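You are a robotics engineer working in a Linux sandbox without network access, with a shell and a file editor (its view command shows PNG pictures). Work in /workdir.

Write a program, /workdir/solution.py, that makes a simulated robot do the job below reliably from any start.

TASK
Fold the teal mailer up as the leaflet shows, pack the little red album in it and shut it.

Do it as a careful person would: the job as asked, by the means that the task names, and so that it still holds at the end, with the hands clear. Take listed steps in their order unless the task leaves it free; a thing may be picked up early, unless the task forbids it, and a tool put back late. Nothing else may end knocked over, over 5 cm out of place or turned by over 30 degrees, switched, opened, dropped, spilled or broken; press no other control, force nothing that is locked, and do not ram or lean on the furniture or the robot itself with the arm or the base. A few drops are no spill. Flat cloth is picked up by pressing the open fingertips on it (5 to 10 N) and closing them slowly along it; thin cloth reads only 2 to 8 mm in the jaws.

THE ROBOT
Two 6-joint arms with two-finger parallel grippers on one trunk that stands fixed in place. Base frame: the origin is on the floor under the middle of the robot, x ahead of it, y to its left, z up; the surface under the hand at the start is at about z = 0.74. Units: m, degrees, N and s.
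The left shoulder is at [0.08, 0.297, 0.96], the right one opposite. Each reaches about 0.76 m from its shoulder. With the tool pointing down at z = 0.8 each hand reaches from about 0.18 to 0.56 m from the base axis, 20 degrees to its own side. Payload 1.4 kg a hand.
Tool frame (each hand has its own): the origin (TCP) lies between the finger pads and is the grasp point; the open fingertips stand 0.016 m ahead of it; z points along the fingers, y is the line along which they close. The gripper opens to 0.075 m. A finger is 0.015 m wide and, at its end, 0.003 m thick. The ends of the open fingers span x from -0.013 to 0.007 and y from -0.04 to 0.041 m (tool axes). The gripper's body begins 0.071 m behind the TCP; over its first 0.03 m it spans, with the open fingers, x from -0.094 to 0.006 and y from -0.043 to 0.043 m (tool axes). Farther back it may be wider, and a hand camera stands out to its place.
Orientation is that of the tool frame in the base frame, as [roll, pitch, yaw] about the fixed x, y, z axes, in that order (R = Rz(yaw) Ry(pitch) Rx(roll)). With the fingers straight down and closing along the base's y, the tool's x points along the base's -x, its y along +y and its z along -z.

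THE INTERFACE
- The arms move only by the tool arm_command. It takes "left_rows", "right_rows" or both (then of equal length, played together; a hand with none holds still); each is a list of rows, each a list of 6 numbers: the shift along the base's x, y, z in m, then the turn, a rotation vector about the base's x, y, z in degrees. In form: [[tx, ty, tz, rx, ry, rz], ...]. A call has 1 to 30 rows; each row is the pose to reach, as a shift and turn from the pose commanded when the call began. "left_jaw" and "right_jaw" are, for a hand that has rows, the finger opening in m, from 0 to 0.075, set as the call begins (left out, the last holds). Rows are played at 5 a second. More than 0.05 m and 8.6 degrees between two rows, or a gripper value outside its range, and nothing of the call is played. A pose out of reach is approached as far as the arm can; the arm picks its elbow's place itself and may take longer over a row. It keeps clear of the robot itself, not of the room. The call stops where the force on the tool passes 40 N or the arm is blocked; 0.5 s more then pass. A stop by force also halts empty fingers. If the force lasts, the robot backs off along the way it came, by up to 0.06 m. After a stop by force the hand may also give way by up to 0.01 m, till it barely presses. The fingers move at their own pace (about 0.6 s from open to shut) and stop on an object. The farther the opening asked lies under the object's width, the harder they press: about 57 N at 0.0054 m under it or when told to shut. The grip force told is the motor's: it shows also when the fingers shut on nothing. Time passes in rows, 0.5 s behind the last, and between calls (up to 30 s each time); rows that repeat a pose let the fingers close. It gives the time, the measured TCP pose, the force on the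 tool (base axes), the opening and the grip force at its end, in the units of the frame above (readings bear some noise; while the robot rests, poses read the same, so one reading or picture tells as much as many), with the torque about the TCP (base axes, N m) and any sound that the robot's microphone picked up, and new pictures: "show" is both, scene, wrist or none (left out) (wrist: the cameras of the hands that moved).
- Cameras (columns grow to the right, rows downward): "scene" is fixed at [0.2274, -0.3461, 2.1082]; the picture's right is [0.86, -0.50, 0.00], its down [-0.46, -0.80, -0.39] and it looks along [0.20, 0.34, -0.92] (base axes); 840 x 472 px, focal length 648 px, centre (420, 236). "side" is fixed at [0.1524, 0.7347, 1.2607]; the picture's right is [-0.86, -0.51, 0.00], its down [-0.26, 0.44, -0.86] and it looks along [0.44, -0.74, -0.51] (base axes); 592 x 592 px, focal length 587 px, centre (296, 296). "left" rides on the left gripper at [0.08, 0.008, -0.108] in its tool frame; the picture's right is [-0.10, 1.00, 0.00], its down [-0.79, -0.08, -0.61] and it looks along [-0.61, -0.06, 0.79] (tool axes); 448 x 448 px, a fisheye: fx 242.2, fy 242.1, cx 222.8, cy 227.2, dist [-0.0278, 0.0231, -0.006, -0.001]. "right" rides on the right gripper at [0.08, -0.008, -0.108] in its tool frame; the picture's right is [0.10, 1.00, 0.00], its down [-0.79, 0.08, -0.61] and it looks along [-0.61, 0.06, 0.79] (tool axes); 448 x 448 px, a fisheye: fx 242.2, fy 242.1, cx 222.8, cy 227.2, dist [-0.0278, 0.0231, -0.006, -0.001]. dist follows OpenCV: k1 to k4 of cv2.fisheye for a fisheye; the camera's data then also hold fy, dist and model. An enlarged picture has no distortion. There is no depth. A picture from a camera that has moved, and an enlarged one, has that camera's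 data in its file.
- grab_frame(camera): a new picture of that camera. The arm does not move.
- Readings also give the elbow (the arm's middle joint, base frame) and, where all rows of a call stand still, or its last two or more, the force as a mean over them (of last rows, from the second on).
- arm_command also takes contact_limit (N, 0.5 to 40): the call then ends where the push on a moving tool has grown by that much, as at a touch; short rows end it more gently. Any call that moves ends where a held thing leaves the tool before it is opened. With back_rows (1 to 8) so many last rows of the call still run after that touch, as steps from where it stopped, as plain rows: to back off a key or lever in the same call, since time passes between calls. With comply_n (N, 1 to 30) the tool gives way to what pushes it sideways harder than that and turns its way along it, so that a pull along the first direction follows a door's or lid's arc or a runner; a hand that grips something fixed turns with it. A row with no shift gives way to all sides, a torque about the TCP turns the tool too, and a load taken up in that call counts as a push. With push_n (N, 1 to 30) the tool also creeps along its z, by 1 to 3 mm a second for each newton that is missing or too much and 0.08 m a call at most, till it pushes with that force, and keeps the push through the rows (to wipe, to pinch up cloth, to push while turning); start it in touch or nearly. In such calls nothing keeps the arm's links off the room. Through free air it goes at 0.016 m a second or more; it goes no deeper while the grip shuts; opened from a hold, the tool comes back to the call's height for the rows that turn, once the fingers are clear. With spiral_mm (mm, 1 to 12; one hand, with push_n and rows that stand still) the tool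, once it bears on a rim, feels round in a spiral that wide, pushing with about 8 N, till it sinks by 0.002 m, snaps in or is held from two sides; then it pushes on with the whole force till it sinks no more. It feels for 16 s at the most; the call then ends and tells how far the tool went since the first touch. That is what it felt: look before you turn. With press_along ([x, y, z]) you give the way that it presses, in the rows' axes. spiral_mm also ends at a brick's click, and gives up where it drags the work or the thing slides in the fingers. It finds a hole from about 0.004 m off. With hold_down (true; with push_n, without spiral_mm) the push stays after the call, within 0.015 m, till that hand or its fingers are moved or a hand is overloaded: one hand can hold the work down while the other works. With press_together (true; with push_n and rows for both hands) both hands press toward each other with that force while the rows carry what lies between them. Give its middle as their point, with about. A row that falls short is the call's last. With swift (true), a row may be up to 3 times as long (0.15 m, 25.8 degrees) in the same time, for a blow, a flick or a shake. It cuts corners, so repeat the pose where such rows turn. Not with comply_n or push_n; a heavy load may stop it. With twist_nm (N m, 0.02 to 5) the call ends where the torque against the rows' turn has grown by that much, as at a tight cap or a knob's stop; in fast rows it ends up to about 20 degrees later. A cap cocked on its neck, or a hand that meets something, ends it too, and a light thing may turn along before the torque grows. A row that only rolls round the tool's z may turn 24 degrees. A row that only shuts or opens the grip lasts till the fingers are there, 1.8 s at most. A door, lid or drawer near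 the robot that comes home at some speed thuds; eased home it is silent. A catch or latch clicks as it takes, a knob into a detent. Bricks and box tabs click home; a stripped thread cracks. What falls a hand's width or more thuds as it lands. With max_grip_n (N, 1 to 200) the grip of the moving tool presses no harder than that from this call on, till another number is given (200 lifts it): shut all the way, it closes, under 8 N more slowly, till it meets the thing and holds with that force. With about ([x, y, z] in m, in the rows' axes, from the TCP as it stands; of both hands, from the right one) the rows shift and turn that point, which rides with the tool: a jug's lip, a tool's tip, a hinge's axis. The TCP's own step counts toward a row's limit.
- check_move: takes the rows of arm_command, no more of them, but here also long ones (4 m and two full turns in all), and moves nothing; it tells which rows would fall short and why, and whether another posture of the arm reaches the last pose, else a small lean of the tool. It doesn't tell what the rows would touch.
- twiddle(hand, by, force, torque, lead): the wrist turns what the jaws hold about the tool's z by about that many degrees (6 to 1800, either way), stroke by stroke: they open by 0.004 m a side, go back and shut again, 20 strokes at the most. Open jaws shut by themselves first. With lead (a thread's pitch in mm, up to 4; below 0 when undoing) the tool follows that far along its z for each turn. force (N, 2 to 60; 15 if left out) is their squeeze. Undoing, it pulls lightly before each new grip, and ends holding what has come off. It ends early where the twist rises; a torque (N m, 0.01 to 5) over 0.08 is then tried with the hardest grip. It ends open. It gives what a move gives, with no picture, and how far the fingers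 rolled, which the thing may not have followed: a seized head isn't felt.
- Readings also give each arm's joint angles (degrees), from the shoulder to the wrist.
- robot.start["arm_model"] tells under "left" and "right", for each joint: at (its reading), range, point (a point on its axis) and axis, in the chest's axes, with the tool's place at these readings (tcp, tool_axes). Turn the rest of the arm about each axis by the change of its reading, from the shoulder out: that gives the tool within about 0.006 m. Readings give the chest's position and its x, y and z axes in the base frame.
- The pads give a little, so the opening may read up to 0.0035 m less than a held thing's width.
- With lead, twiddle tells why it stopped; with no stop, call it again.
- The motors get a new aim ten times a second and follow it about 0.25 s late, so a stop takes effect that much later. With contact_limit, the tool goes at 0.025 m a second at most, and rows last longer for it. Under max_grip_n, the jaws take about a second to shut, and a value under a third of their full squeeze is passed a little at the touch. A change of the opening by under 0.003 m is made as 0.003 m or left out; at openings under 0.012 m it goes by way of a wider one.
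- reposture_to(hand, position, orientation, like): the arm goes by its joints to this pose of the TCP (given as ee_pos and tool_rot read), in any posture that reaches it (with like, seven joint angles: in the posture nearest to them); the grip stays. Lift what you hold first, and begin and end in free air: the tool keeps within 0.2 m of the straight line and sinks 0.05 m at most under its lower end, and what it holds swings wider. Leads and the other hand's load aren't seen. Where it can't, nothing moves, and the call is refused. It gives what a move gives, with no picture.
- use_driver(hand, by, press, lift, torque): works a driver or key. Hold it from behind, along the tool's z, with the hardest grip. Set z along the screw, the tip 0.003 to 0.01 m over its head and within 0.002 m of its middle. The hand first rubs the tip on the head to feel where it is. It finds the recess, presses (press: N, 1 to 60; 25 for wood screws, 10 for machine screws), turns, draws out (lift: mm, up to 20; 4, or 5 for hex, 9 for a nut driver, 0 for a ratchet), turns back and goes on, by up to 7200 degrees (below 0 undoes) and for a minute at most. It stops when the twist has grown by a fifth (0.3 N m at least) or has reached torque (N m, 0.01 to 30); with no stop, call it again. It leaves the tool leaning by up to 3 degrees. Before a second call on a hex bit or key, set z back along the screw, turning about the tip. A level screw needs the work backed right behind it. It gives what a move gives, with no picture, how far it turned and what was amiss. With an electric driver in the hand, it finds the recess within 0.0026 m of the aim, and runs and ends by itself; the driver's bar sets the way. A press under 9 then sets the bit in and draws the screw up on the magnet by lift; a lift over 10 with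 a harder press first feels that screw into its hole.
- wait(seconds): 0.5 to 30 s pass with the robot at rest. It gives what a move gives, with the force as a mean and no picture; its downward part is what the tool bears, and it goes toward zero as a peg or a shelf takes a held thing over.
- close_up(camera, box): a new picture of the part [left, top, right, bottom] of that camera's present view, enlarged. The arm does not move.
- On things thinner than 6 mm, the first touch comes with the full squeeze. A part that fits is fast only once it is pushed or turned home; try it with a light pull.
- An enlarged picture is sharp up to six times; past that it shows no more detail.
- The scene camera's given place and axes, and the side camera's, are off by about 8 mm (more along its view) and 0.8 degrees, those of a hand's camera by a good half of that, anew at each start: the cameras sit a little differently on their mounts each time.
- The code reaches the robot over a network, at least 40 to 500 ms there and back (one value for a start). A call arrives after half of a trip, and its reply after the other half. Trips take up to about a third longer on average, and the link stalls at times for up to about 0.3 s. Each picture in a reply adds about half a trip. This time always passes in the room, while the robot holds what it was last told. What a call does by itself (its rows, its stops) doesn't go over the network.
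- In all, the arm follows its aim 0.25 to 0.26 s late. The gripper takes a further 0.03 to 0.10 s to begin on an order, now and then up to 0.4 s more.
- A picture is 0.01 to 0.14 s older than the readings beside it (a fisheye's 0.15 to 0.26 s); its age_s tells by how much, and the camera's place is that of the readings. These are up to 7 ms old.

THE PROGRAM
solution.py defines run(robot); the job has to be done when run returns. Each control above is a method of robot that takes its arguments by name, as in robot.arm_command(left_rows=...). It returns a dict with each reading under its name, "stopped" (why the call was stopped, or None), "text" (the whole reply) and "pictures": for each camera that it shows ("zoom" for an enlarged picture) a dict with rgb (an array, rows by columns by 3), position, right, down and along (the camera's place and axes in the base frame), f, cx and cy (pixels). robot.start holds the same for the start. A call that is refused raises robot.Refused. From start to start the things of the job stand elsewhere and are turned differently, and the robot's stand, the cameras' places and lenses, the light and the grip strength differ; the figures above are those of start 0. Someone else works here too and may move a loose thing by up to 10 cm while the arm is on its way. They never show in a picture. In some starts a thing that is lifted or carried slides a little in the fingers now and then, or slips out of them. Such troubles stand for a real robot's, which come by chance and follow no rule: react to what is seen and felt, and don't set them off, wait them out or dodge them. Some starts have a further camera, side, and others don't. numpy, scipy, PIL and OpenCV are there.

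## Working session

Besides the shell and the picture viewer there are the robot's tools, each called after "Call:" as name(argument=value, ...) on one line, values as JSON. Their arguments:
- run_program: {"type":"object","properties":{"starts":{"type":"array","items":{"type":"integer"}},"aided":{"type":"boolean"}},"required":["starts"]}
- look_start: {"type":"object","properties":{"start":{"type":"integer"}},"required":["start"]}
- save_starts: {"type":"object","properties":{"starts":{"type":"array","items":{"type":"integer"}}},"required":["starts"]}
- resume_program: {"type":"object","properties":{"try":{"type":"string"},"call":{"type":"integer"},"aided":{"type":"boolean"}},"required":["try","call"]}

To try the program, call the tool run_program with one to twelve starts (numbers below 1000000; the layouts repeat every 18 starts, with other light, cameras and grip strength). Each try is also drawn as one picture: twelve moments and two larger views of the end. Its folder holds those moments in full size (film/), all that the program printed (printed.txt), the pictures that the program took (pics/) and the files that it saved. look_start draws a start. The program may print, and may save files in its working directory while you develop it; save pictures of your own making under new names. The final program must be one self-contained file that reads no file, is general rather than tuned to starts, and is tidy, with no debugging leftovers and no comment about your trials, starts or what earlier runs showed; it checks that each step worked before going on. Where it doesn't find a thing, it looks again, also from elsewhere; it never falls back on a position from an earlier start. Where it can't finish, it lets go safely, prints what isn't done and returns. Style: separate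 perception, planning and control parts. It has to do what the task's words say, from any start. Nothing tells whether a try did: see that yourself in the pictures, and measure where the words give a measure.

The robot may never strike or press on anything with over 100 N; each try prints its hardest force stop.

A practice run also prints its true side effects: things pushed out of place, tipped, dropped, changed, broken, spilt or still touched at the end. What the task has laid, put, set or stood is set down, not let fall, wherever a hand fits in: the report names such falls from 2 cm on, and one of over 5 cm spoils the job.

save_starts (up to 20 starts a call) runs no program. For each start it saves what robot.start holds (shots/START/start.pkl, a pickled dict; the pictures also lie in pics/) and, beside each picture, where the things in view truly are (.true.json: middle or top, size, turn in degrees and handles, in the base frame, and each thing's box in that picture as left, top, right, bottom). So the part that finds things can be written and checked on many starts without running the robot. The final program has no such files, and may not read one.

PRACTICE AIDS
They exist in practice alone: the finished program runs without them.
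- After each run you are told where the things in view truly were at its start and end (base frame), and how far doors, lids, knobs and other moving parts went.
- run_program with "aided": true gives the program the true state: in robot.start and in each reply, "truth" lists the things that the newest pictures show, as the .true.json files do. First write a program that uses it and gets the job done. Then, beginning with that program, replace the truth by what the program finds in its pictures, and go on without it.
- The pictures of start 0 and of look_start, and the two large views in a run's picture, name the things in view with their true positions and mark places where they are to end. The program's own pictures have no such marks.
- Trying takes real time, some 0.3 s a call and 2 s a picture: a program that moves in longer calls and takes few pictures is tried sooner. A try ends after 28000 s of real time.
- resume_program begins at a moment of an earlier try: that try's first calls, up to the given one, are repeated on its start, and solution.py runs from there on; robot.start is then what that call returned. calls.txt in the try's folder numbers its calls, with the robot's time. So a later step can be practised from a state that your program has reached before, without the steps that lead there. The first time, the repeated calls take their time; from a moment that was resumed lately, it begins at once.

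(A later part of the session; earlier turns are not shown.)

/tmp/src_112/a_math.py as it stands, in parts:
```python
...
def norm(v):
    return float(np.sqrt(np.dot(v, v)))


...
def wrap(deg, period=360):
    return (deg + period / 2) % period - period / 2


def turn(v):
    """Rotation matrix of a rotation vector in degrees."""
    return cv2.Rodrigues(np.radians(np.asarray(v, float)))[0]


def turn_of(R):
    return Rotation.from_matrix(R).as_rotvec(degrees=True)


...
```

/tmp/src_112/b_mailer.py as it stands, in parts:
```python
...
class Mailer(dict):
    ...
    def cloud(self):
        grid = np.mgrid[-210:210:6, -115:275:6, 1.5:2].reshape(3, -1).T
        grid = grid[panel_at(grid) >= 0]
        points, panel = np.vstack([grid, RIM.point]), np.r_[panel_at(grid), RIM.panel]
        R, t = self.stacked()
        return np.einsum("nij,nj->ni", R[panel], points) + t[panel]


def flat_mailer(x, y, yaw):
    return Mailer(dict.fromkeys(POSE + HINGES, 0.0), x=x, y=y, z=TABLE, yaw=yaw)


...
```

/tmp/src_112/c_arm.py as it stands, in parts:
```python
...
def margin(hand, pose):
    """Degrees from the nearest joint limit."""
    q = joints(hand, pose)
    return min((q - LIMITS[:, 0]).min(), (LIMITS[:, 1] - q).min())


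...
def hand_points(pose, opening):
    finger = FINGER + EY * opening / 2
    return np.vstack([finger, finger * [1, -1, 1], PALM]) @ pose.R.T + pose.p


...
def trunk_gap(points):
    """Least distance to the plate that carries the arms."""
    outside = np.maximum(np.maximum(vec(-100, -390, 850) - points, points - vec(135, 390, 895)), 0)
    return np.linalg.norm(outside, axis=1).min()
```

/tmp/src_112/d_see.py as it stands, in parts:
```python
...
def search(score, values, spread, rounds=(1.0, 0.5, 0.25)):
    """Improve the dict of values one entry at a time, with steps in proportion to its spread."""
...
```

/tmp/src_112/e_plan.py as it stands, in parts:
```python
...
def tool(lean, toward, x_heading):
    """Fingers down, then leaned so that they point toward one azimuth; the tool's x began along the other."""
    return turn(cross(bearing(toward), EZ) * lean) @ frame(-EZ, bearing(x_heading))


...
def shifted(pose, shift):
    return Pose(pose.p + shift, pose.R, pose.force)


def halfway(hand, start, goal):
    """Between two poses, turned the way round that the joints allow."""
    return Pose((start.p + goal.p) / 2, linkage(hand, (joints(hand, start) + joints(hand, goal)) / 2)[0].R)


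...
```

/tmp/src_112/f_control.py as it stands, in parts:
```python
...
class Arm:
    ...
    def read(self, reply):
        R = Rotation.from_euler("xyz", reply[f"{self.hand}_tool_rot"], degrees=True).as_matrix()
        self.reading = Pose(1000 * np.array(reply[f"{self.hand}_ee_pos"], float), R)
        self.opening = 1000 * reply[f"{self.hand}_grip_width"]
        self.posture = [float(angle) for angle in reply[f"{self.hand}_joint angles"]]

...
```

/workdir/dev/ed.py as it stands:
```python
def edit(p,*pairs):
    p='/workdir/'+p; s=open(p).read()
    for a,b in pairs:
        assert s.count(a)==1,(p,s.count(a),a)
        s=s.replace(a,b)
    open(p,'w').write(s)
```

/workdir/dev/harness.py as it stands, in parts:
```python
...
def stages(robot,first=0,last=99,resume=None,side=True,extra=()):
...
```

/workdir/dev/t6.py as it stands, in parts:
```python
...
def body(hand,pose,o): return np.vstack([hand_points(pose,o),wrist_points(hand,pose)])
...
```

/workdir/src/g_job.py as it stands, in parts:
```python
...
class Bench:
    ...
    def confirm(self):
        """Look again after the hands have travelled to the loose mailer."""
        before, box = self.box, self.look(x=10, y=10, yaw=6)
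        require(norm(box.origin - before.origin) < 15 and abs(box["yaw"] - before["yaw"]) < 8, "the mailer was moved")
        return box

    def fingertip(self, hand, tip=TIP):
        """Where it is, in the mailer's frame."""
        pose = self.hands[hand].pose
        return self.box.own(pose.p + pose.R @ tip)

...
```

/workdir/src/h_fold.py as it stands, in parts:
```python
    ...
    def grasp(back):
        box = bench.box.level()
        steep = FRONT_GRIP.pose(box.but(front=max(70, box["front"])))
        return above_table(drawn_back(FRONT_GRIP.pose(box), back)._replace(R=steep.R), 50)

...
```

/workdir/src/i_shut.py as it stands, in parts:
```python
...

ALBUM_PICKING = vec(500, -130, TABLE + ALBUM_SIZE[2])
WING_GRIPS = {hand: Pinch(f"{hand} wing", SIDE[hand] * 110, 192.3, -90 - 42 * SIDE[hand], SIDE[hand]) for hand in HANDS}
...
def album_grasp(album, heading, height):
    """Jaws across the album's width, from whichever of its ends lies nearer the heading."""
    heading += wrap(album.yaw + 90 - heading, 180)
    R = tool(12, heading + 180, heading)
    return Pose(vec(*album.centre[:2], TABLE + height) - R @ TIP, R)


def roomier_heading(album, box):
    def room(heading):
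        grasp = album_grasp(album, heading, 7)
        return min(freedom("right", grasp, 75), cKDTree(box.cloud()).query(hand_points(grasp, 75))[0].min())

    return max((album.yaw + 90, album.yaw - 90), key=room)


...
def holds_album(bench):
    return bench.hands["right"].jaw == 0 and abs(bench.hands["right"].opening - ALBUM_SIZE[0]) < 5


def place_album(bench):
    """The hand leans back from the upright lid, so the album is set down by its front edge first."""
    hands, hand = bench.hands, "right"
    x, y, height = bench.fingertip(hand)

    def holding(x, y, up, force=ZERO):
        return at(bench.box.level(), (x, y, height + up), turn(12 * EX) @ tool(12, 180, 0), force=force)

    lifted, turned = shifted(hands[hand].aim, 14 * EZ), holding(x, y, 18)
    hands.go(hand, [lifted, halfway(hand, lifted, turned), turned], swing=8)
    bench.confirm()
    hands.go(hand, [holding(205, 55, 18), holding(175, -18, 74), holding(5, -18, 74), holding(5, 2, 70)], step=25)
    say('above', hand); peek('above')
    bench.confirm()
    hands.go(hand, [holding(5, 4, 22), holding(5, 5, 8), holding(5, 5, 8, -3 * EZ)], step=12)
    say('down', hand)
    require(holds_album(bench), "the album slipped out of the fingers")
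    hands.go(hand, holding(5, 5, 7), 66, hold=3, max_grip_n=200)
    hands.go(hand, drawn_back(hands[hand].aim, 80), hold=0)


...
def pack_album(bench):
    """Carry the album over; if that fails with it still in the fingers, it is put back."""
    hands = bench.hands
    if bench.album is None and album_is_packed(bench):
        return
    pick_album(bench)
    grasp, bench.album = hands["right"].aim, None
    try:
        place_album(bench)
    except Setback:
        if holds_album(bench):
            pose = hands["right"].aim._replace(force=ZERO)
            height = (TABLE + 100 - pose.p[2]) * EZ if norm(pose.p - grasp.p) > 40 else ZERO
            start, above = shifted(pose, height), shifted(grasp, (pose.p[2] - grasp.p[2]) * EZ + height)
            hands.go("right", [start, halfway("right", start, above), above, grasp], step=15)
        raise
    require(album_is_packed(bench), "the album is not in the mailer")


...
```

```bash
cd /workdir; python - <<'EOF'
import sys; sys.path.insert(0,'dev')
from ed import edit
edit('src/i_shut.py',
('''def place_album(bench):
    """The hand leans back from the upright lid, so the album is set down by its front edge first."""
    hands, hand = bench.hands, "right"
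    x, y, height = bench.fingertip(hand)
''','''def place_album(bench, trail):
    """The hand leans away from the upright lid, so the album is set down by one edge first. trail gets the poses passed."""
    hands, hand = bench.hands, "right"
    height = bench.fingertip(hand)[2]
'''),
('''    lifted, turned = shifted(hands[hand].aim, 14 * EZ), holding(x, y, 18)
    hands.go(hand, [lifted, halfway(hand, lifted, turned), turned], swing=8)
    bench.confirm()
    hands.go(hand, [holding(205, 55, 18), holding(175, -18, 74), holding(5, -18, 74), holding(5, 2, 70)], step=25)
''','''    def follow(*poses):
        for pose in poses:
            hands.go(hand, pose, swing=8, hold=0)
            trail.append(pose)

    lifted, turned = shifted(hands[hand].aim, 14 * EZ), holding(255, 70, 18)
    follow(lifted, lifted._replace(p=turned.p), halfway(hand, lifted._replace(p=turned.p), turned), turned)
    bench.confirm()
    follow(holding(200, -18, 18), holding(165, -18, 74), holding(5, -18, 74), holding(5, 2, 70))
'''),
('''    grasp, bench.album = hands["right"].aim, None
    try:
        place_album(bench)
    except Setback:
        if holds_album(bench):
            pose = hands["right"].aim._replace(force=ZERO)
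            height = (TABLE + 100 - pose.p[2]) * EZ if norm(pose.p - grasp.p) > 40 else ZERO
            start, above = shifted(pose, height), shifted(grasp, (pose.p[2] - grasp.p[2]) * EZ + height)
            hands.go("right", [start, halfway("right", start, above), above, grasp], step=15)
        raise
''','''    trail, bench.album = [hands["right"].aim], None
    try:
        place_album(bench, trail)
    except Setback:
        if holds_album(bench):
            hands.go("right", trail[::-1], step=15)
        raise
'''))
EOF
cat > dev/t8.py <<'EOF'
from t6 import *
box=flat_mailer(388,88,-90).but({n:90 for n in HINGES if n not in('lid','tuck','left wing','right wing')}).but({'right wing':10})
T=cKDTree(box.cloud())
def sweep(ps,album=True):
    out=[]
    for a,b in zip(ps,ps[1:]):
        r=turn_of(b.R@a.R.T); m=[1e9]*3
        for t in np.linspace(0,1,9):
            p=Pose(a.p+(b.p-a.p)*t,turn(r*t)@a.R); B=body('right',p,56)
            m=np.minimum(m,[T.query(B)[0].min(),trunk_gap(hand_points(p,56)),margin('right',p)])
        out.append(m)
    return np.min(out,0)
for pick,tp in (((500,-130),(255,70)),((500,-150),(250,90)),((490,-160),(250,100))):
  print(pick,tp)
  for yaw in range(-90,90,15):
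    A=Album(vec(*pick,TABLE+11),yaw); h=roomier_heading(A,box); g=album_grasp(A,h,7)
    hold=lambda x,y,up: at(box,(x,y,7+up),turn(12*EX)@tool(12,180,0))
    lifted,turned=shifted(g,14*EZ),hold(*tp,18); l2=lifted._replace(p=turned.p)
    print('  ',yaw,round(wrap(h)),sweep([album_grasp(A,h,70),g]),sweep([lifted,l2,halfway('right',l2,turned),turned]))
  print(sweep([turned,hold(200,-18,18),hold(165,-18,74)]),sweep([hold(165,-18,74),hold(5,-18,74)]),sweep([hold(5,-18,74),hold(5,2,70),hold(5,5,8)]))
EOF
cd dev; python t8.py; ls ../runs/111_start100/pics | head -5; cat ../runs/111_start100/printed.txt | head
```

```text
(500, -130) (255, 70)
   -90 -180 [ 51. 237.  38.] [ 36. 194.  47.]
   -75 -165 [ 52. 236.  39.] [ 36. 196.  47.]
   -60 -150 [ 57. 244.  39.] [ 37. 204.  47.]
   -45 -135 [ 54. 260.  38.] [ 38. 219.  46.]
   -30 -120 [ 45. 284.  36.] [ 35. 241.  44.]
   -15 -105 [ 29. 306.  33.] [ 23. 248.  42.]
   0 90 [ 34. 311.   7.] [  6. 202.   7.]
   15 -75 [ 31. 294.  26.] [ 31. 247.  32.]
   30 -60 [ 39. 281.  19.] [ 39. 233.  17.]
   45 -45 [ 34. 274.   4.] [ 30. 225.   1.]
   60 150 [ 30. 244.  34.] [ 30. 195.  42.]
   75 165 [ 55. 236.  36.] [ 35. 194.  45.]
[ 19. 160.  48.] [ 18. 161.  45.] [  5. 161.  43.]
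(500, -150) (250, 90)
   -90 -180 [ 68. 237.  40.] [ 33. 214.  48.]
   -75 -165 [ 71. 236.  41.] [ 34. 216.  48.]
   -60 -150 [ 74. 244.  40.] [ 34. 224.  48.]
   -45 -135 [ 69. 260.  39.] [ 35. 239.  47.]
   -30 -120 [ 55. 284.  37.] [ 36. 261.  45.]
   -15 -105 [ 38. 306.  34.] [ 36. 268.  42.]
   0 -90 [ 39. 311.  31.] [ 39. 268.  39.]
   15 -75 [ 50. 294.  27.] [ 50. 267.  32.]
   30 -60 [ 56. 281.  17.] [ 51. 253.  17.]
   45 135 [ 17. 260.  32.] [ 17. 217.  41.]
   60 150 [ 47. 244.  36.] [ 33. 215.  44.]
   75 165 [ 73. 236.  38.] [ 34. 214.  46.]
[ 15. 160.  48.] [ 18. 161.  45.] [  5. 161.  43.]
(490, -160) (250, 100)
   -90 -180 [ 73. 227.  42.] [ 36. 224.  48.]
   -75 -165 [ 78. 226.  43.] [ 36. 226.  48.]
   -60 -150 [ 78. 234.  43.] [ 37. 234.  48.]
   -45 -135 [ 69. 250.  41.] [ 37. 249.  48.]
   -30 -120 [ 52. 274.  39.] [ 39. 271.  48.]
   -15 -105 [ 41. 296.  36.] [ 41. 278.  45.]
   0 -90 [ 48. 301.  33.] [ 48. 278.  41.]
   15 -75 [ 58. 284.  29.] [ 50. 277.  32.]
   30 -60 [ 58. 271.  16.] [ 50. 263.  16.]
   45 135 [ 31. 250.  35.] [ 31. 227.  43.]
   60 150 [ 61. 234.  38.] [ 36. 225.  47.]
   75 165 [ 75. 226.  41.] [ 35. 224.  48.]
[ 14. 160.  48.] [ 18. 161.  45.] [  5. 161.  43.]
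000_left.json
000_left.png
000_right.json
000_right.png
000_scene.json
```

```bash
cd /workdir; sed -i 's/ALBUM_PICKING = vec(500, -130/ALBUM_PICKING = vec(490, -160/; s/holding(255, 70, 18)/holding(250, 100, 18)/; s/holding(200, -18, 18), holding(165, -18, 74)/holding(210, -18, 18), holding(165, -18, 74)/' src/i_shut.py; ls shots | tr '\n' ' '; ls runs/111_start100 | grep -v "pkl\|jpg"; python - <<'EOF'
import glob,re,json,numpy as np
for d in sorted(glob.glob('/workdir/runs/1[01]*')+glob.glob('/workdir/runs/09*')):
    try: t=open(d+'/notes.txt').read()
    except: continue
    if 'calib' not in t: continue
    A=re.findall(r'album \(array\(\[\s*(\S+?),\s*(\S+?),',t); A=np.array(A,float)
    m=re.search(r'look \[\s*(-?\d+)\s+(-?\d+)\] (-?\d+)',t)
    print(d.split('/')[-1],m and m.groups(),' '.join(f'{a:.0f},{b:.0f}' for a,b in A))
EOF
```

```text
0 1 10 11 12 13 14 15 16 17 2 3 4 5 6 7 8 9 calls.txt
film
film.png
notes.txt
pics
printed.txt
solution.py
097_start1 ('284', '102', '-66') 543,-31 546,-29 607,-177 604,-176 604,-176 607,-178 509,-131 505,-130
097_start10 ('311', '121', '-26') 565,-69 568,-64 604,-179 602,-180 602,-180 602,-180 606,-178 504,-128 502,-130
097_start11 ('427', '196', '-65') 433,-214 432,-208 614,-178 613,-180 613,-180 619,-174 513,-126 512,-127
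097_start2 ('348', '102', '-30') 637,-104 641,-100 606,-178 606,-179 606,-179 606,-179 607,-177 502,-128 497,-126 503,-126 499,-128
097_start4 ('318', '150', '-68') 633,-114 697,-95 698,-96 611,-183 608,-183
097_start7 ('357', '142', '-110') 435,-146 434,-144 619,-174 614,-179 614,-179 665,-167 624,-175 620,-177 491,-137 492,-136
101_start1 ('284', '102', '-66') 543,-31 544,-30 592,-227 591,-228 605,-184 602,-184 602,-184 606,-186 508,-132 507,-132 386,84
101_start10 ('311', '122', '-26') 567,-67 566,-64 602,-178 602,-179 602,-179 602,-179 602,-179 502,-131 502,-133 387,85
101_start11 ('427', '196', '-65') 433,-214 433,-212 615,-178 613,-179
101_start13 ('358', '215', '-78') 496,-177 496,-175 612,-178 613,-180 613,-180 613,-180
101_start4 ('318', '150', '-68') 633,-114 634,-112 610,-180 607,-179 607,-179 609,-180 506,-131 502,-133 386,82
101_start7 ('357', '142', '-110') 435,-146 435,-143 620,-176 616,-179 617,-179 619,-178 506,-130 506,-130 384,87
110_start11 ('427', '196', '-65') 432,-214 432,-212 613,-178 613,-180 614,-180 614,-179 505,-128 505,-129 388,84
110_start12 ('401', '-1', '-79') 627,-175 626,-173 627,-173 627,-173 505,-131 503,-130 383,86
110_start13 ('360', '213', '-78') 494,-180 495,-178 613,-177 613,-178 613,-178 613,-178 626,-171 509,-143 509,-143 385,82
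110_start15 ('267', '125', '-28') 552,-58 553,-57 611,-178 605,-179 605,-179 606,-180 610,-179 507,-128 505,-131 384,82
110_start2 ('348', '102', '-30') 636,-106 639,-103 613,-175 609,-176 609,-176 609,-176 610,-175 510,-129 510,-130 388,83
110_start8 ('471', '110', '-73') 656,-69 654,-68 606,-182 606,-182 605,-183 606,-182 503,-133 505,-134 502,-137 501,-138 503,-137 501,-136 387,80
111_start100 ('312', '121', '-26') 568,-67 568,-67 605,-181 603,-179 603,-179 603,-179 605,-181 509,-132 507,-133 394,79 416,-107 413,-107 495,-123 493,-126 494,-126 493,-130 493,-126 494,-130 493,-126 494,-126 493,-129
111_start101 ('428', '196', '-65') 432,-215 409,-308 410,-307 615,-184 613,-186 612,-185 613,-185 612,-185 508,-128 506,-129 387,86
111_start102 ('399', '0', '-78') 628,-170 626,-170 626,-170 627,-170 504,-133 504,-133 384,90
111_start103 ('358', '215', '-78') 495,-177 495,-176 613,-178 612,-178
111_start104 ('439', '49', '-79') 642,-145 642,-145 642,-145 643,-143 503,-131 505,-132 389,85
111_start105 ('267', '125', '-28') 551,-56 551,-56 604,-179 604,-179 604,-179 605,-179 606,-179 502,-132 502,-132 390,79
111_start106 ('413', '164', '-97') 650,-21 640,-23 604,-183 604,-184
111_start107 ('337', '125', '-61') 369,-133 365,-132 614,-181 613,-181 613,-181 613,-182 500,-132 501,-132 388,85
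111_start108 ('372', '136', '-105') 519,-135 519,-134 610,-182 607,-184 607,-183 608,-183 499,-130 498,-131 387,85
111_start109 ('283', '103', '-65') 540,-28 542,-27 607,-180 606,-179 606,-179 606,-180 506,-128 506,-129 390,80
111_start110 ('346', '107', '-29') 640,-93 639,-91 605,-178 605,-179 605,-179 604,-179 606,-178 506,-130 506,-131 386,88
111_start111 ('405', '164', '-120') 425,-161 426,-161 614,-178 609,-178 609,-178 609,-178 614,-178 502,-130 503,-131 397,75 418,-103 416,-104 504,-126 502,-125 503,-126 503,-127 500,-127 386,89 415,-102 413,-102 495,-122 495,-122
```

```bash
cd /workdir; cat > solution.py <<'EOF'
import sys; sys.path.insert(0,'/workdir/dev')
from harness import *
def run(robot): stages(robot)
EOF
python dev/dry.py 3 2 2>&1 | tail -5; cat dev/build.py
```

```text
call 505: hands 26  push_against_backstop:190
call 529: {'r:l': 5} push_against_backstop:190
call 531: {'r:l': 0} push_against_backstop:190
call 533: {'r:l': 2} push_against_backstop:190
calls 558 62s
#!/usr/bin/env python3
"""build.py [out] : one self-contained file from src/"""
import re,sys,ast
HEAD='''"""Folds a mailer box from its flat blank, packs an album in it and shuts it.

Lengths are in millimetres, angles in degrees and forces in newtons.

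The parts, each of which uses only those before it:
    models       the mailer, the album and the arms
    perception   finds the things, the crease angles and the arms' errors in pictures
    planning     poses, grips and ways
    control      moves the arms and takes pictures
    the job      its steps, each with its check, and the retries
"""
'''
PARTS=[('a_math',None),('b_mailer','Models'),('c_arm',None),('d_see','Perception'),('e_plan','Planning'),('f_control','Control'),('g_job','The job: getting ready'),('h_fold','The job: folding the walls'),('i_shut','The job: packing and shutting'),('j_run','The job: order of the steps')]
DEBUG=re.compile(r'\s*(say|note|mark|peek|grips|seen)\(')
out=HEAD
for name,title in PARTS:
    L=[l for l in open(f'/workdir/src/{name}.py').read().split('\n') if not re.match(r'from [a-j]_\w+ import \*',l) and not DEBUG.match(l)]
    body='\n'.join(L).strip('\n')
    if title: out+='\n\n# '+'-'*100+f'\n# {title}\n# '+'-'*100+'\n\n'+('\n' if body.startswith(('def','class')) else '')
    elif name=='a_math': out+='\n'
    else: out+='\n\n'
    out+=body+'\n'
tree=ast.parse(out)
assert not re.search(r'(?<![\w.])(say|note|mark|peek|grips|seen)\(',out)
open(sys.argv[1] if len(sys.argv)>1 else '/workdir/solution.py','w').write(out)
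names=[n.name for n in ast.walk(tree) if isinstance(n,(ast.FunctionDef,ast.ClassDef))]+[t.id for n in tree.body if isinstance(n,ast.Assign) for x in n.targets for t in ast.walk(x) if isinstance(t,ast.Name)]
print(out.count('\n'),'lines; longest',max(map(len,out.split('\n'))),'; unused:',[n for n in names if len(re.findall(rf'\b{n}\b',out))<2 and not n.startswith('__') and n!='run'])
```

Call:
run_program(starts=[112,113,114,115,116,117,103,106,100,111], aided=true)

```text
start 112: the program ran to its end; ended at 1127 s after 612 calls; force stops 0; side effects: none; picture: runs/122_start112/film.png
truly, at the start (base frame, m): teal mailer middle [0.316, 0.151, 0.741], turned -67.0 degrees; little red album middle [0.632, -0.11, 0.751], turned 34.0 degrees; teal mailer inside top [0.319, 0.152, 0.743], turned -67.0 degrees; teal mailer left outer wall middle [0.27, 0.261, 0.741], turned to -0.0 degrees (shut 90.0, open 0.0); teal mailer left back ear middle [0.349, 0.29, 0.741], turned to 0.0 degrees (shut 90.0, open 0.0); teal mailer left wall top middle [0.258, 0.289, 0.741], turned to 0.0 degrees (shut 90.0, open 0.0); teal mailer left inner wall middle [0.247, 0.316, 0.741], turned to 0.0 degrees (shut 90.0, open 0.0); teal mailer back wall middle [0.395, 0.183, 0.741], turned to -0.0 degrees (shut 90.0, open 0.0); teal mailer left front ear middle [0.193, 0.225, 0.741], turned to -0.0 degrees (shut 90.0, open 0.0); teal mailer left lid wing middle [0.435, 0.31, 0.741], turned to 0.0 degrees (shut 90.0, open 0.0); teal mailer front wall middle [0.237, 0.118, 0.741], turned to 0.0 degrees (shut 90.0, open 0.0); teal mailer lid middle [0.472, 0.216, 0.741], turned to -0.0 degrees (shut 90.0, open 0.0); teal mailer right outer wall middle [0.362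, 0.04, 0.741], turned to -0.0 degrees (shut 90.0, open 0.0); teal mailer right back ear middle [0.438, 0.076, 0.741], turned to 0.0 degrees (shut 90.0, open 0.0); teal mailer tuck flap middle [0.546, 0.246, 0.741], turned to -0.0 degrees (shut 90.0, open 0.0); teal mailer right front ear middle [0.282, 0.011, 0.741], turned to -0.0 degrees (shut 90.0, open 0.0)
truly, at the end (base frame, m): teal mailer middle [0.414, 0.019, 0.741], turned -48.0 degrees; little red album middle [0.423, 0.011, 0.754], turned 42.0 degrees; teal mailer inside top [0.417, 0.021, 0.743], turned -48.0 degrees; teal mailer left wall top middle [0.353, 0.085, 0.795], turned to 84.8 degrees (shut 90.0, open 0.0); teal mailer left back ear middle [0.378, 0.107, 0.766], turned to 89.5 degrees (shut 90.0, open 0.0); teal mailer left outer wall middle [0.351, 0.088, 0.768], turned to 89.5 degrees (shut 90.0, open 0.0); teal mailer left inner wall middle [0.356, 0.082, 0.769], turned to 94.4 degrees (shut 90.0, open 0.0); teal mailer left lid wing middle [0.359, 0.079, 0.773], turned to 88.8 degrees (shut 90.0, open 0.0); teal mailer right front ear middle [0.451, -0.07, 0.767], turned to 89.5 degrees (shut 90.0, open 0.0); teal mailer front wall middle [0.371, -0.021, 0.768], turned to 89.6 degrees (shut 90.0, open 0.0); teal mailer tuck flap middle [0.373, -0.019, 0.767], turned to 88.1 degrees (shut 90.0, open 0.0); teal mailer back wall middle [0.458, 0.058, 0.768], turned to 90.9 degrees (shut 90.0, open 0.0); teal mailer right wall top middle [0.475, -0.048, 0.794], turned to 92.5 degrees (shut 90.0, open 0.0); teal mailer lid middle [0.415, 0.019, 0.792], turned to 91.4 degrees (shut 90.0, open 0.0); mailer leaflet middle [0.675, 0.475, 0.873], turned -49.0 degrees; teal mailer right outer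 wall middle [0.477, -0.05, 0.768], turned to 89.5 degrees (shut 90.0, open 0.0)
truly, parts that move: teal mailer left outer wall turns from 90 (shut) to 0 (open) degrees: -0 at the start, -0 to 90.5 on the way, 89.5 at the end; teal mailer left back ear turns from 90 (shut) to 0 (open) degrees: 0 at the start, -10.3 to 147.4 on the way, 89.5 at the end; teal mailer left wall top turns from 90 (shut) to 0 (open) degrees: 0 at the start, 0 to 98.9 on the way, 84.8 at the end; teal mailer left inner wall turns from 90 (shut) to 0 (open) degrees: 0 at the start, -1.4 to 111.7 on the way, 94.4 at the end; teal mailer back wall turns from 90 (shut) to 0 (open) degrees: -0 at the start, -0 to 92.3 on the way, 90.9 at the end; teal mailer left front ear turns from 90 (shut) to 0 (open) degrees: -0 at the start, -12.1 to 143 on the way, 89.5 at the end; teal mailer left lid wing turns from 90 (shut) to 0 (open) degrees: 0 at the start, -2.9 to 95.1 on the way, 88.8 at the end; teal mailer front wall turns from 90 (shut) to 0 (open) degrees: 0 at the start, 0 to 140.4 on the way, 89.6 at the end

start 113: the program ran to its end; ended at 1002 s after 642 calls; force stops 0; side effects: none; picture: runs/122_start113/film.png
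truly, at the start (base frame, m): teal mailer middle [0.384, 0.166, 0.741], turned -28.0 degrees; little red album middle [0.686, -0.102, 0.751], turned -71.0 degrees; teal mailer inside top [0.386, 0.17, 0.743], turned -28.0 degrees; teal mailer left outer wall middle [0.279, 0.223, 0.741], turned to -0.0 degrees (shut 90.0, open 0.0); teal mailer left back ear middle [0.322, 0.295, 0.741], turned to 0.0 degrees (shut 90.0, open 0.0); teal mailer left wall top middle [0.252, 0.238, 0.741], turned to 0.0 degrees (shut 90.0, open 0.0); teal mailer left inner wall middle [0.227, 0.252, 0.741], turned to 0.0 degrees (shut 90.0, open 0.0); teal mailer back wall middle [0.425, 0.241, 0.741], turned to -0.0 degrees (shut 90.0, open 0.0); teal mailer left front ear middle [0.242, 0.147, 0.741], turned to -0.0 degrees (shut 90.0, open 0.0); teal mailer left lid wing middle [0.377, 0.365, 0.741], turned to 0.0 degrees (shut 90.0, open 0.0); teal mailer front wall middle [0.343, 0.091, 0.741], turned to 0.0 degrees (shut 90.0, open 0.0); teal mailer lid middle [0.465, 0.315, 0.741], turned to -0.0 degrees (shut 90.0, open 0.0); teal mailer right back ear middle [0.526, 0.185, 0.741], turned to 0.0 degrees (shut 90.0, open 0.0); teal mailer right outer wall middle [0.49, 0.109, 0.741], turned to -0.0 degrees (shut 90.0, open 0.0); teal mailer tuck flap middle [0.503, 0.386, 0.741], turned to -0.0 degrees (shut 90.0, open 0.0); teal mailer right lid wing middle [0.555, 0.268, 0.741], turned to 0.0 degrees (shut 90.0, open 0.0)
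truly, at the end (base frame, m): teal mailer middle [0.429, 0.019, 0.741], turned -49.0 degrees; little red album middle [0.431, 0.012, 0.754], turned 41.0 degrees; teal mailer inside top [0.432, 0.022, 0.743], turned -49.0 degrees; teal mailer left wall top middle [0.369, 0.087, 0.795], turned to 87.5 degrees (shut 90.0, open 0.0); teal mailer left back ear middle [0.394, 0.108, 0.766], turned to 89.5 degrees (shut 90.0, open 0.0); teal mailer left outer wall middle [0.367, 0.089, 0.768], turned to 89.5 degrees (shut 90.0, open 0.0); teal mailer left inner wall middle [0.372, 0.084, 0.769], turned to 91.7 degrees (shut 90.0, open 0.0); teal mailer left lid wing middle [0.374, 0.081, 0.773], turned to 88.8 degrees (shut 90.0, open 0.0); teal mailer left front ear middle [0.344, 0.065, 0.767], turned to 89.5 degrees (shut 90.0, open 0.0); teal mailer right front ear middle [0.463, -0.071, 0.767], turned to 89.5 degrees (shut 90.0, open 0.0); teal mailer back wall middle [0.473, 0.058, 0.768], turned to 90.9 degrees (shut 90.0, open 0.0); teal mailer front wall middle [0.384, -0.02, 0.768], turned to 89.6 degrees (shut 90.0, open 0.0); teal mailer tuck flap middle [0.386, -0.018, 0.767], turned to 88.1 degrees (shut 90.0, open 0.0); teal mailer lid middle [0.429, 0.02, 0.792], turned to 91.4 degrees (shut 90.0, open 0.0); teal mailer right wall top middle [0.488, -0.049, 0.795], turned to 87.5 degrees (shut 90.0, open 0.0); teal mailer right outer wall middle [0.49, -0.051, 0.768], turned to 89.5 degrees (shut 90.0, open 0.0)
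truly, parts that move: teal mailer left outer wall turns from 90 (shut) to 0 (open) degrees: -0 at the start, -0 to 90.5 on the way, 89.5 at the end; teal mailer left back ear turns from 90 (shut) to 0 (open) degrees: 0 at the start, -8.6 to 152.9 on the way, 89.5 at the end; teal mailer left wall top turns from 90 (shut) to 0 (open) degrees: 0 at the start, 0 to 90.1 on the way, 87.5 at the end; teal mailer left inner wall turns from 90 (shut) to 0 (open) degrees: 0 at the start, -1.7 to 111.3 on the way, 91.7 at the end; teal mailer back wall turns from 90 (shut) to 0 (open) degrees: -0 at the start, -0 to 92.3 on the way, 90.9 at the end; teal mailer left front ear turns from 90 (shut) to 0 (open) degrees: -0 at the start, -12.4 to 142.4 on the way, 89.5 at the end; teal mailer left lid wing turns from 90 (shut) to 0 (open) degrees: 0 at the start, -3.9 to 93.2 on the way, 88.8 at the end; teal mailer front wall turns from 90 (shut) to 0 (open) degrees: 0 at the start, 0 to 140.6 on the way, 89.6 at the end

start 114: the program ran to its end; ended at 929 s after 557 calls; force stops 2, the hardest at 40 N; side effects: none; picture: runs/122_start114/film.png
truly, at the start (base frame, m): teal mailer middle [0.409, 0.111, 0.741], turned -58.0 degrees; little red album middle [0.742, -0.103, 0.751], turned 19.0 degrees; teal mailer inside top [0.413, 0.113, 0.743], turned -58.0 degrees; teal mailer left outer wall middle [0.347, 0.213, 0.741], turned to -0.0 degrees (shut 90.0, open 0.0); teal mailer left wall top middle [0.331, 0.239, 0.741], turned to 0.0 degrees (shut 90.0, open 0.0); teal mailer left front ear middle [0.277, 0.166, 0.741], turned to -0.0 degrees (shut 90.0, open 0.0); teal mailer left inner wall middle [0.316, 0.264, 0.741], turned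 to 0.0 degrees (shut 90.0, open 0.0); teal mailer left back ear middle [0.421, 0.254, 0.741], turned to 0.0 degrees (shut 90.0, open 0.0); teal mailer front wall middle [0.337, 0.066, 0.741], turned to 0.0 degrees (shut 90.0, open 0.0); teal mailer back wall middle [0.482, 0.156, 0.741], turned to -0.0 degrees (shut 90.0, open 0.0); teal mailer left lid wing middle [0.502, 0.287, 0.741], turned to 0.0 degrees (shut 90.0, open 0.0); teal mailer lid middle [0.554, 0.199, 0.741], turned to -0.0 degrees (shut 90.0, open 0.0); teal mailer right outer wall middle [0.472, 0.009, 0.741], turned to -0.0 degrees (shut 90.0, open 0.0); teal mailer right front ear middle [0.398, -0.032, 0.741], turned to -0.0 degrees (shut 90.0, open 0.0); teal mailer right back ear middle [0.542, 0.056, 0.741], turned to 0.0 degrees (shut 90.0, open 0.0); teal mailer right wall top middle [0.488, -0.017, 0.741], turned to 0.0 degrees (shut 90.0, open 0.0)
truly, at the end (base frame, m): teal mailer middle [0.394, 0.085, 0.741], turned -89.0 degrees; little red album middle [0.742, -0.103, 0.751], turned 19.0 degrees; teal mailer inside top [0.398, 0.085, 0.743], turned -89.0 degrees; teal mailer left wall top middle [0.393, 0.175, 0.795], turned to 81.2 degrees (shut 90.0, open 0.0); teal mailer left front ear middle [0.36, 0.174, 0.767], turned to 89.5 degrees (shut 90.0, open 0.0); teal mailer left lid wing middle [0.452, 0.187, 0.853], turned to 1.2 degrees (shut 90.0, open 0.0); teal mailer left outer wall middle [0.393, 0.178, 0.768], turned to 89.5 degrees (shut 90.0, open 0.0); teal mailer left inner wall middle [0.393, 0.171, 0.77], turned to 97.9 degrees (shut 90.0, open 0.0); teal mailer left back ear middle [0.426, 0.175, 0.767], turned to 89.5 degrees (shut 90.0, open 0.0); teal mailer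 front wall middle [0.335, 0.084, 0.768], turned to 89.2 degrees (shut 90.0, open 0.0); teal mailer tuck flap middle [0.454, 0.085, 0.932], turned to 0.9 degrees (shut 90.0, open 0.0); teal mailer lid middle [0.454, 0.085, 0.852], turned to 0.7 degrees (shut 90.0, open 0.0); teal mailer back wall middle [0.454, 0.085, 0.768], turned to 89.2 degrees (shut 90.0, open 0.0); teal mailer right front ear middle [0.362, -0.006, 0.767], turned to 89.5 degrees (shut 90.0, open 0.0); teal mailer right wall top middle [0.395, -0.006, 0.795], turned to 85.4 degrees (shut 90.0, open 0.0); teal mailer right lid wing middle [0.455, -0.016, 0.853], turned to 0.7 degrees (shut 90.0, open 0.0)
truly, parts that move: teal mailer left outer wall turns from 90 (shut) to 0 (open) degrees: -0 at the start, -0.1 to 90.5 on the way, 89.5 at the end; teal mailer left wall top turns from 90 (shut) to 0 (open) degrees: 0 at the start, 0 to 88.4 on the way, 81.2 at the end; teal mailer left front ear turns from 90 (shut) to 0 (open) degrees: -0 at the start, -9.2 to 144.5 on the way, 89.5 at the end; teal mailer left inner wall turns from 90 (shut) to 0 (open) degrees: 0 at the start, -1.4 to 111.3 on the way, 97.9 at the end; teal mailer left back ear turns from 90 (shut) to 0 (open) degrees: 0 at the start, -8.8 to 154 on the way, 89.5 at the end; teal mailer front wall turns from 90 (shut) to 0 (open) degrees: 0 at the start, 0 to 139 on the way, 89.2 at the end; teal mailer back wall turns from 90 (shut) to 0 (open) degrees: -0 at the start, -0 to 92.3 on the way, 89.2 at the end; teal mailer left lid wing turns from 90 (shut) to 0 (open) degrees: 0 at the start, -4.4 to 2.5 on the way, 1.2 at the end

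start 115: the program ran to its end; ended at 878 s after 631 calls; force stops 0; side effects: none; picture: runs/122_start115/film.png
truly, at the start (base frame, m): teal mailer middle [0.348, 0.14, 0.741], turned -110.0 degrees; little red album middle [0.427, -0.145, 0.751], turned -20.0 degrees; teal mailer inside top [0.352, 0.139, 0.743], turned -110.0 degrees; teal mailer front wall middle [0.268, 0.17, 0.741], turned to 0.0 degrees (shut 90.0, open 0.0); teal mailer right front ear middle [0.23, 0.06, 0.741], turned to -0.0 degrees (shut 90.0, open 0.0); teal mailer left front ear middle [0.309, 0.278, 0.741], turned to -0.0 degrees (shut 90.0, open 0.0); teal mailer right outer wall middle [0.307, 0.028, 0.741], turned to -0.0 degrees (shut 90.0, open 0.0); teal mailer left outer wall middle [0.39, 0.253, 0.741], turned to -0.0 degrees (shut 90.0, open 0.0); teal mailer back wall middle [0.429, 0.111, 0.741], turned to -0.0 degrees (shut 90.0, open 0.0); teal mailer right wall top middle [0.297, 0.0, 0.741], turned to 0.0 degrees (shut 90.0, open 0.0); teal mailer left wall top middle [0.4, 0.281, 0.741], turned to 0.0 degrees (shut 90.0, open 0.0); teal mailer right back ear middle [0.388, 0.003, 0.741], turned to 0.0 degrees (shut 90.0, open 0.0); teal mailer left back ear middle [0.467, 0.22, 0.741], turned to 0.0 degrees (shut 90.0, open 0.0); teal mailer right inner wall middle [0.287, -0.028, 0.741], turned to 0.0 degrees (shut 90.0, open 0.0); teal mailer left inner wall middle [0.41, 0.309, 0.741], turned to 0.0 degrees (shut 90.0, open 0.0); teal mailer lid middle [0.508, 0.082, 0.741], turned to -0.0 degrees (shut 90.0, open 0.0)
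truly, at the end (base frame, m): teal mailer middle [0.43, 0.021, 0.741], turned -51.0 degrees; little red album middle [0.441, 0.016, 0.754], turned 41.0 degrees; teal mailer inside top [0.433, 0.023, 0.743], turned -51.0 degrees; teal mailer left wall top middle [0.373, 0.091, 0.795], turned to 85.9 degrees (shut 90.0, open 0.0); teal mailer left back ear middle [0.398, 0.111, 0.766], turned to 89.5 degrees (shut 90.0, open 0.0); teal mailer left outer wall middle [0.371, 0.093, 0.768], turned to 89.5 degrees (shut 90.0, open 0.0); teal mailer left inner wall middle [0.375, 0.088, 0.769], turned to 93.4 degrees (shut 90.0, open 0.0); teal mailer left lid wing middle [0.378, 0.085, 0.773], turned to 88.8 degrees (shut 90.0, open 0.0); teal mailer left front ear middle [0.347, 0.069, 0.767], turned to 89.5 degrees (shut 90.0, open 0.0); teal mailer right front ear middle [0.462, -0.07, 0.767], turned to 89.5 degrees (shut 90.0, open 0.0); teal mailer back wall middle [0.476, 0.058, 0.768], turned to 90.9 degrees (shut 90.0, open 0.0); teal mailer lid middle [0.431, 0.021, 0.792], turned to 91.4 degrees (shut 90.0, open 0.0); teal mailer front wall middle [0.385, -0.017, 0.768], turned to 89.6 degrees (shut 90.0, open 0.0); teal mailer tuck flap middle [0.387, -0.015, 0.767], turned to 88.0 degrees (shut 90.0, open 0.0); teal mailer right wall top middle [0.488, -0.049, 0.794], turned to 92.1 degrees (shut 90.0, open 0.0)
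truly, parts that move: teal mailer front wall turns from 90 (shut) to 0 (open) degrees: 0 at the start, 0 to 140.7 on the way, 89.6 at the end; teal mailer right front ear turns from 90 (shut) to 0 (open) degrees: -0 at the start, -12.7 to 139.3 on the way, 89.5 at the end; teal mailer left front ear turns from 90 (shut) to 0 (open) degrees: -0 at the start, -12.7 to 143.5 on the way, 89.5 at the end; teal mailer right outer wall turns from 90 (shut) to 0 (open) degrees: -0 at the start, -0.9 to 90.5 on the way, 89.5 at the end; teal mailer left outer wall turns from 90 (shut) to 0 (open) degrees: -0 at the start, -0.1 to 90.5 on the way, 89.5 at the end; teal mailer back wall turns from 90 (shut) to 0 (open) degrees: -0 at the start, -0 to 139.6 on the way, 90.9 at the end; teal mailer right wall top turns from 90 (shut) to 0 (open) degrees: 0 at the start, 0 to 99.5 on the way, 92.1 at the end; teal mailer left wall top turns from 90 (shut) to 0 (open) degrees: 0 at the start, 0 to 96 on the way, 85.9 at the end

start 116: the program ran to its end; ended at 954 s after 612 calls; force stops 0; side effects: none; picture: runs/122_start116/film.png
truly, at the start (base frame, m): teal mailer middle [0.469, 0.113, 0.741], turned -73.0 degrees; little red album middle [0.653, -0.064, 0.751], turned -2.0 degrees; teal mailer inside top [0.473, 0.114, 0.743], turned -73.0 degrees; teal mailer right front ear middle [0.422, -0.022, 0.741], turned to -0.0 degrees (shut 90.0, open 0.0); teal mailer left front ear middle [0.355, 0.2, 0.741], turned to -0.0 degrees (shut 90.0, open 0.0); teal mailer front wall middle [0.388, 0.088, 0.741], turned to 0.0 degrees (shut 90.0, open 0.0); teal mailer right wall top middle [0.512, -0.03, 0.741], turned to 0.0 degrees (shut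 90.0, open 0.0); teal mailer right inner wall middle [0.521, -0.058, 0.741], turned to 0.0 degrees (shut 90.0, open 0.0); teal mailer left outer wall middle [0.434, 0.228, 0.741], turned to -0.0 degrees (shut 90.0, open 0.0); teal mailer right outer wall middle [0.504, -0.002, 0.741], turned to -0.0 degrees (shut 90.0, open 0.0); teal mailer left wall top middle [0.426, 0.257, 0.741], turned to 0.0 degrees (shut 90.0, open 0.0); teal mailer left inner wall middle [0.417, 0.285, 0.741], turned to 0.0 degrees (shut 90.0, open 0.0); teal mailer left back ear middle [0.516, 0.248, 0.741], turned to 0.0 degrees (shut 90.0, open 0.0); teal mailer back wall middle [0.551, 0.138, 0.741], turned to -0.0 degrees (shut 90.0, open 0.0); teal mailer right back ear middle [0.583, 0.027, 0.741], turned to 0.0 degrees (shut 90.0, open 0.0); teal mailer left lid wing middle [0.604, 0.26, 0.741], turned to 0.0 degrees (shut 90.0, open 0.0)
truly, at the end (base frame, m): teal mailer middle [0.414, 0.019, 0.741], turned -49.0 degrees; little red album middle [0.417, 0.014, 0.754], turned 41.0 degrees; teal mailer inside top [0.418, 0.022, 0.743], turned -49.0 degrees; teal mailer left wall top middle [0.356, 0.088, 0.795], turned to 89.4 degrees (shut 90.0, open 0.0); teal mailer left back ear middle [0.38, 0.109, 0.766], turned to 89.5 degrees (shut 90.0, open 0.0); teal mailer left outer wall middle [0.353, 0.09, 0.768], turned to 89.5 degrees (shut 90.0, open 0.0); teal mailer left inner wall middle [0.358, 0.085, 0.769], turned to 89.8 degrees (shut 90.0, open 0.0); teal mailer left lid wing middle [0.361, 0.082, 0.773], turned to 88.8 degrees (shut 90.0, open 0.0); teal mailer left front ear middle [0.331, 0.066, 0.767], turned to 89.5 degrees (shut 90.0, open 0.0); teal mailer right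 front ear middle [0.448, -0.071, 0.767], turned to 89.5 degrees (shut 90.0, open 0.0); teal mailer front wall middle [0.37, -0.019, 0.768], turned to 89.6 degrees (shut 90.0, open 0.0); teal mailer back wall middle [0.459, 0.058, 0.768], turned to 90.8 degrees (shut 90.0, open 0.0); teal mailer tuck flap middle [0.372, -0.017, 0.767], turned to 88.0 degrees (shut 90.0, open 0.0); teal mailer right wall top middle [0.473, -0.049, 0.794], turned to 90.6 degrees (shut 90.0, open 0.0); teal mailer lid middle [0.415, 0.02, 0.792], turned to 91.5 degrees (shut 90.0, open 0.0); teal mailer right outer wall middle [0.476, -0.052, 0.768], turned to 89.5 degrees (shut 90.0, open 0.0)
truly, parts that move: teal mailer right front ear turns from 90 (shut) to 0 (open) degrees: -0 at the start, -12.3 to 136.2 on the way, 89.5 at the end; teal mailer left front ear turns from 90 (shut) to 0 (open) degrees: -0 at the start, -12.3 to 144.6 on the way, 89.5 at the end; teal mailer front wall turns from 90 (shut) to 0 (open) degrees: 0 at the start, 0 to 140.5 on the way, 89.6 at the end; teal mailer right wall top turns from 90 (shut) to 0 (open) degrees: 0 at the start, 0 to 99.6 on the way, 90.6 at the end; teal mailer right inner wall turns from 90 (shut) to 0 (open) degrees: 0 at the start, 0 to 108.5 on the way, 88.7 at the end; teal mailer left outer wall turns from 90 (shut) to 0 (open) degrees: -0 at the start, -0.1 to 90.5 on the way, 89.5 at the end; teal mailer right outer wall turns from 90 (shut) to 0 (open) degrees: -0 at the start, -1 to 90.5 on the way, 89.5 at the end; teal mailer left wall top turns from 90 (shut) to 0 (open) degrees: 0 at the start, 0 to 97.9 on the way, 89.4 at the end

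start 117: the program ran to its end; ended at 884 s after 614 calls; force stops 0; side effects: none; picture: runs/122_start117/film.png
truly, at the start (base frame, m): teal mailer middle [0.33, 0.177, 0.741], turned -89.0 degrees; little red album middle [0.377, -0.146, 0.751], turned 106.0 degrees; teal mailer inside top [0.334, 0.177, 0.743], turned -89.0 degrees; teal mailer left outer wall middle [0.328, 0.297, 0.741], turned to -0.0 degrees (shut 90.0, open 0.0); teal mailer left wall top middle [0.327, 0.326, 0.741], turned to 0.0 degrees (shut 90.0, open 0.0); teal mailer left inner wall middle [0.326, 0.356, 0.741], turned to 0.0 degrees (shut 90.0, open 0.0); teal mailer right inner wall middle [0.334, -0.003, 0.741], turned to 0.0 degrees (shut 90.0, open 0.0); teal mailer left front ear middle [0.244, 0.291, 0.741], turned to -0.0 degrees (shut 90.0, open 0.0); teal mailer right front ear middle [0.249, 0.059, 0.741], turned to -0.0 degrees (shut 90.0, open 0.0); teal mailer right wall top middle [0.333, 0.027, 0.741], turned to 0.0 degrees (shut 90.0, open 0.0); teal mailer left back ear middle [0.412, 0.294, 0.741], turned to 0.0 degrees (shut 90.0, open 0.0); teal mailer right outer wall middle [0.333, 0.057, 0.741], turned to -0.0 degrees (shut 90.0, open 0.0); teal mailer front wall middle [0.245, 0.175, 0.741], turned to 0.0 degrees (shut 90.0, open 0.0); teal mailer back wall middle [0.416, 0.178, 0.741], turned to -0.0 degrees (shut 90.0, open 0.0); teal mailer right back ear middle [0.417, 0.063, 0.741], turned to 0.0 degrees (shut 90.0, open 0.0); teal mailer left lid wing middle [0.499, 0.281, 0.741], turned to 0.0 degrees (shut 90.0, open 0.0)
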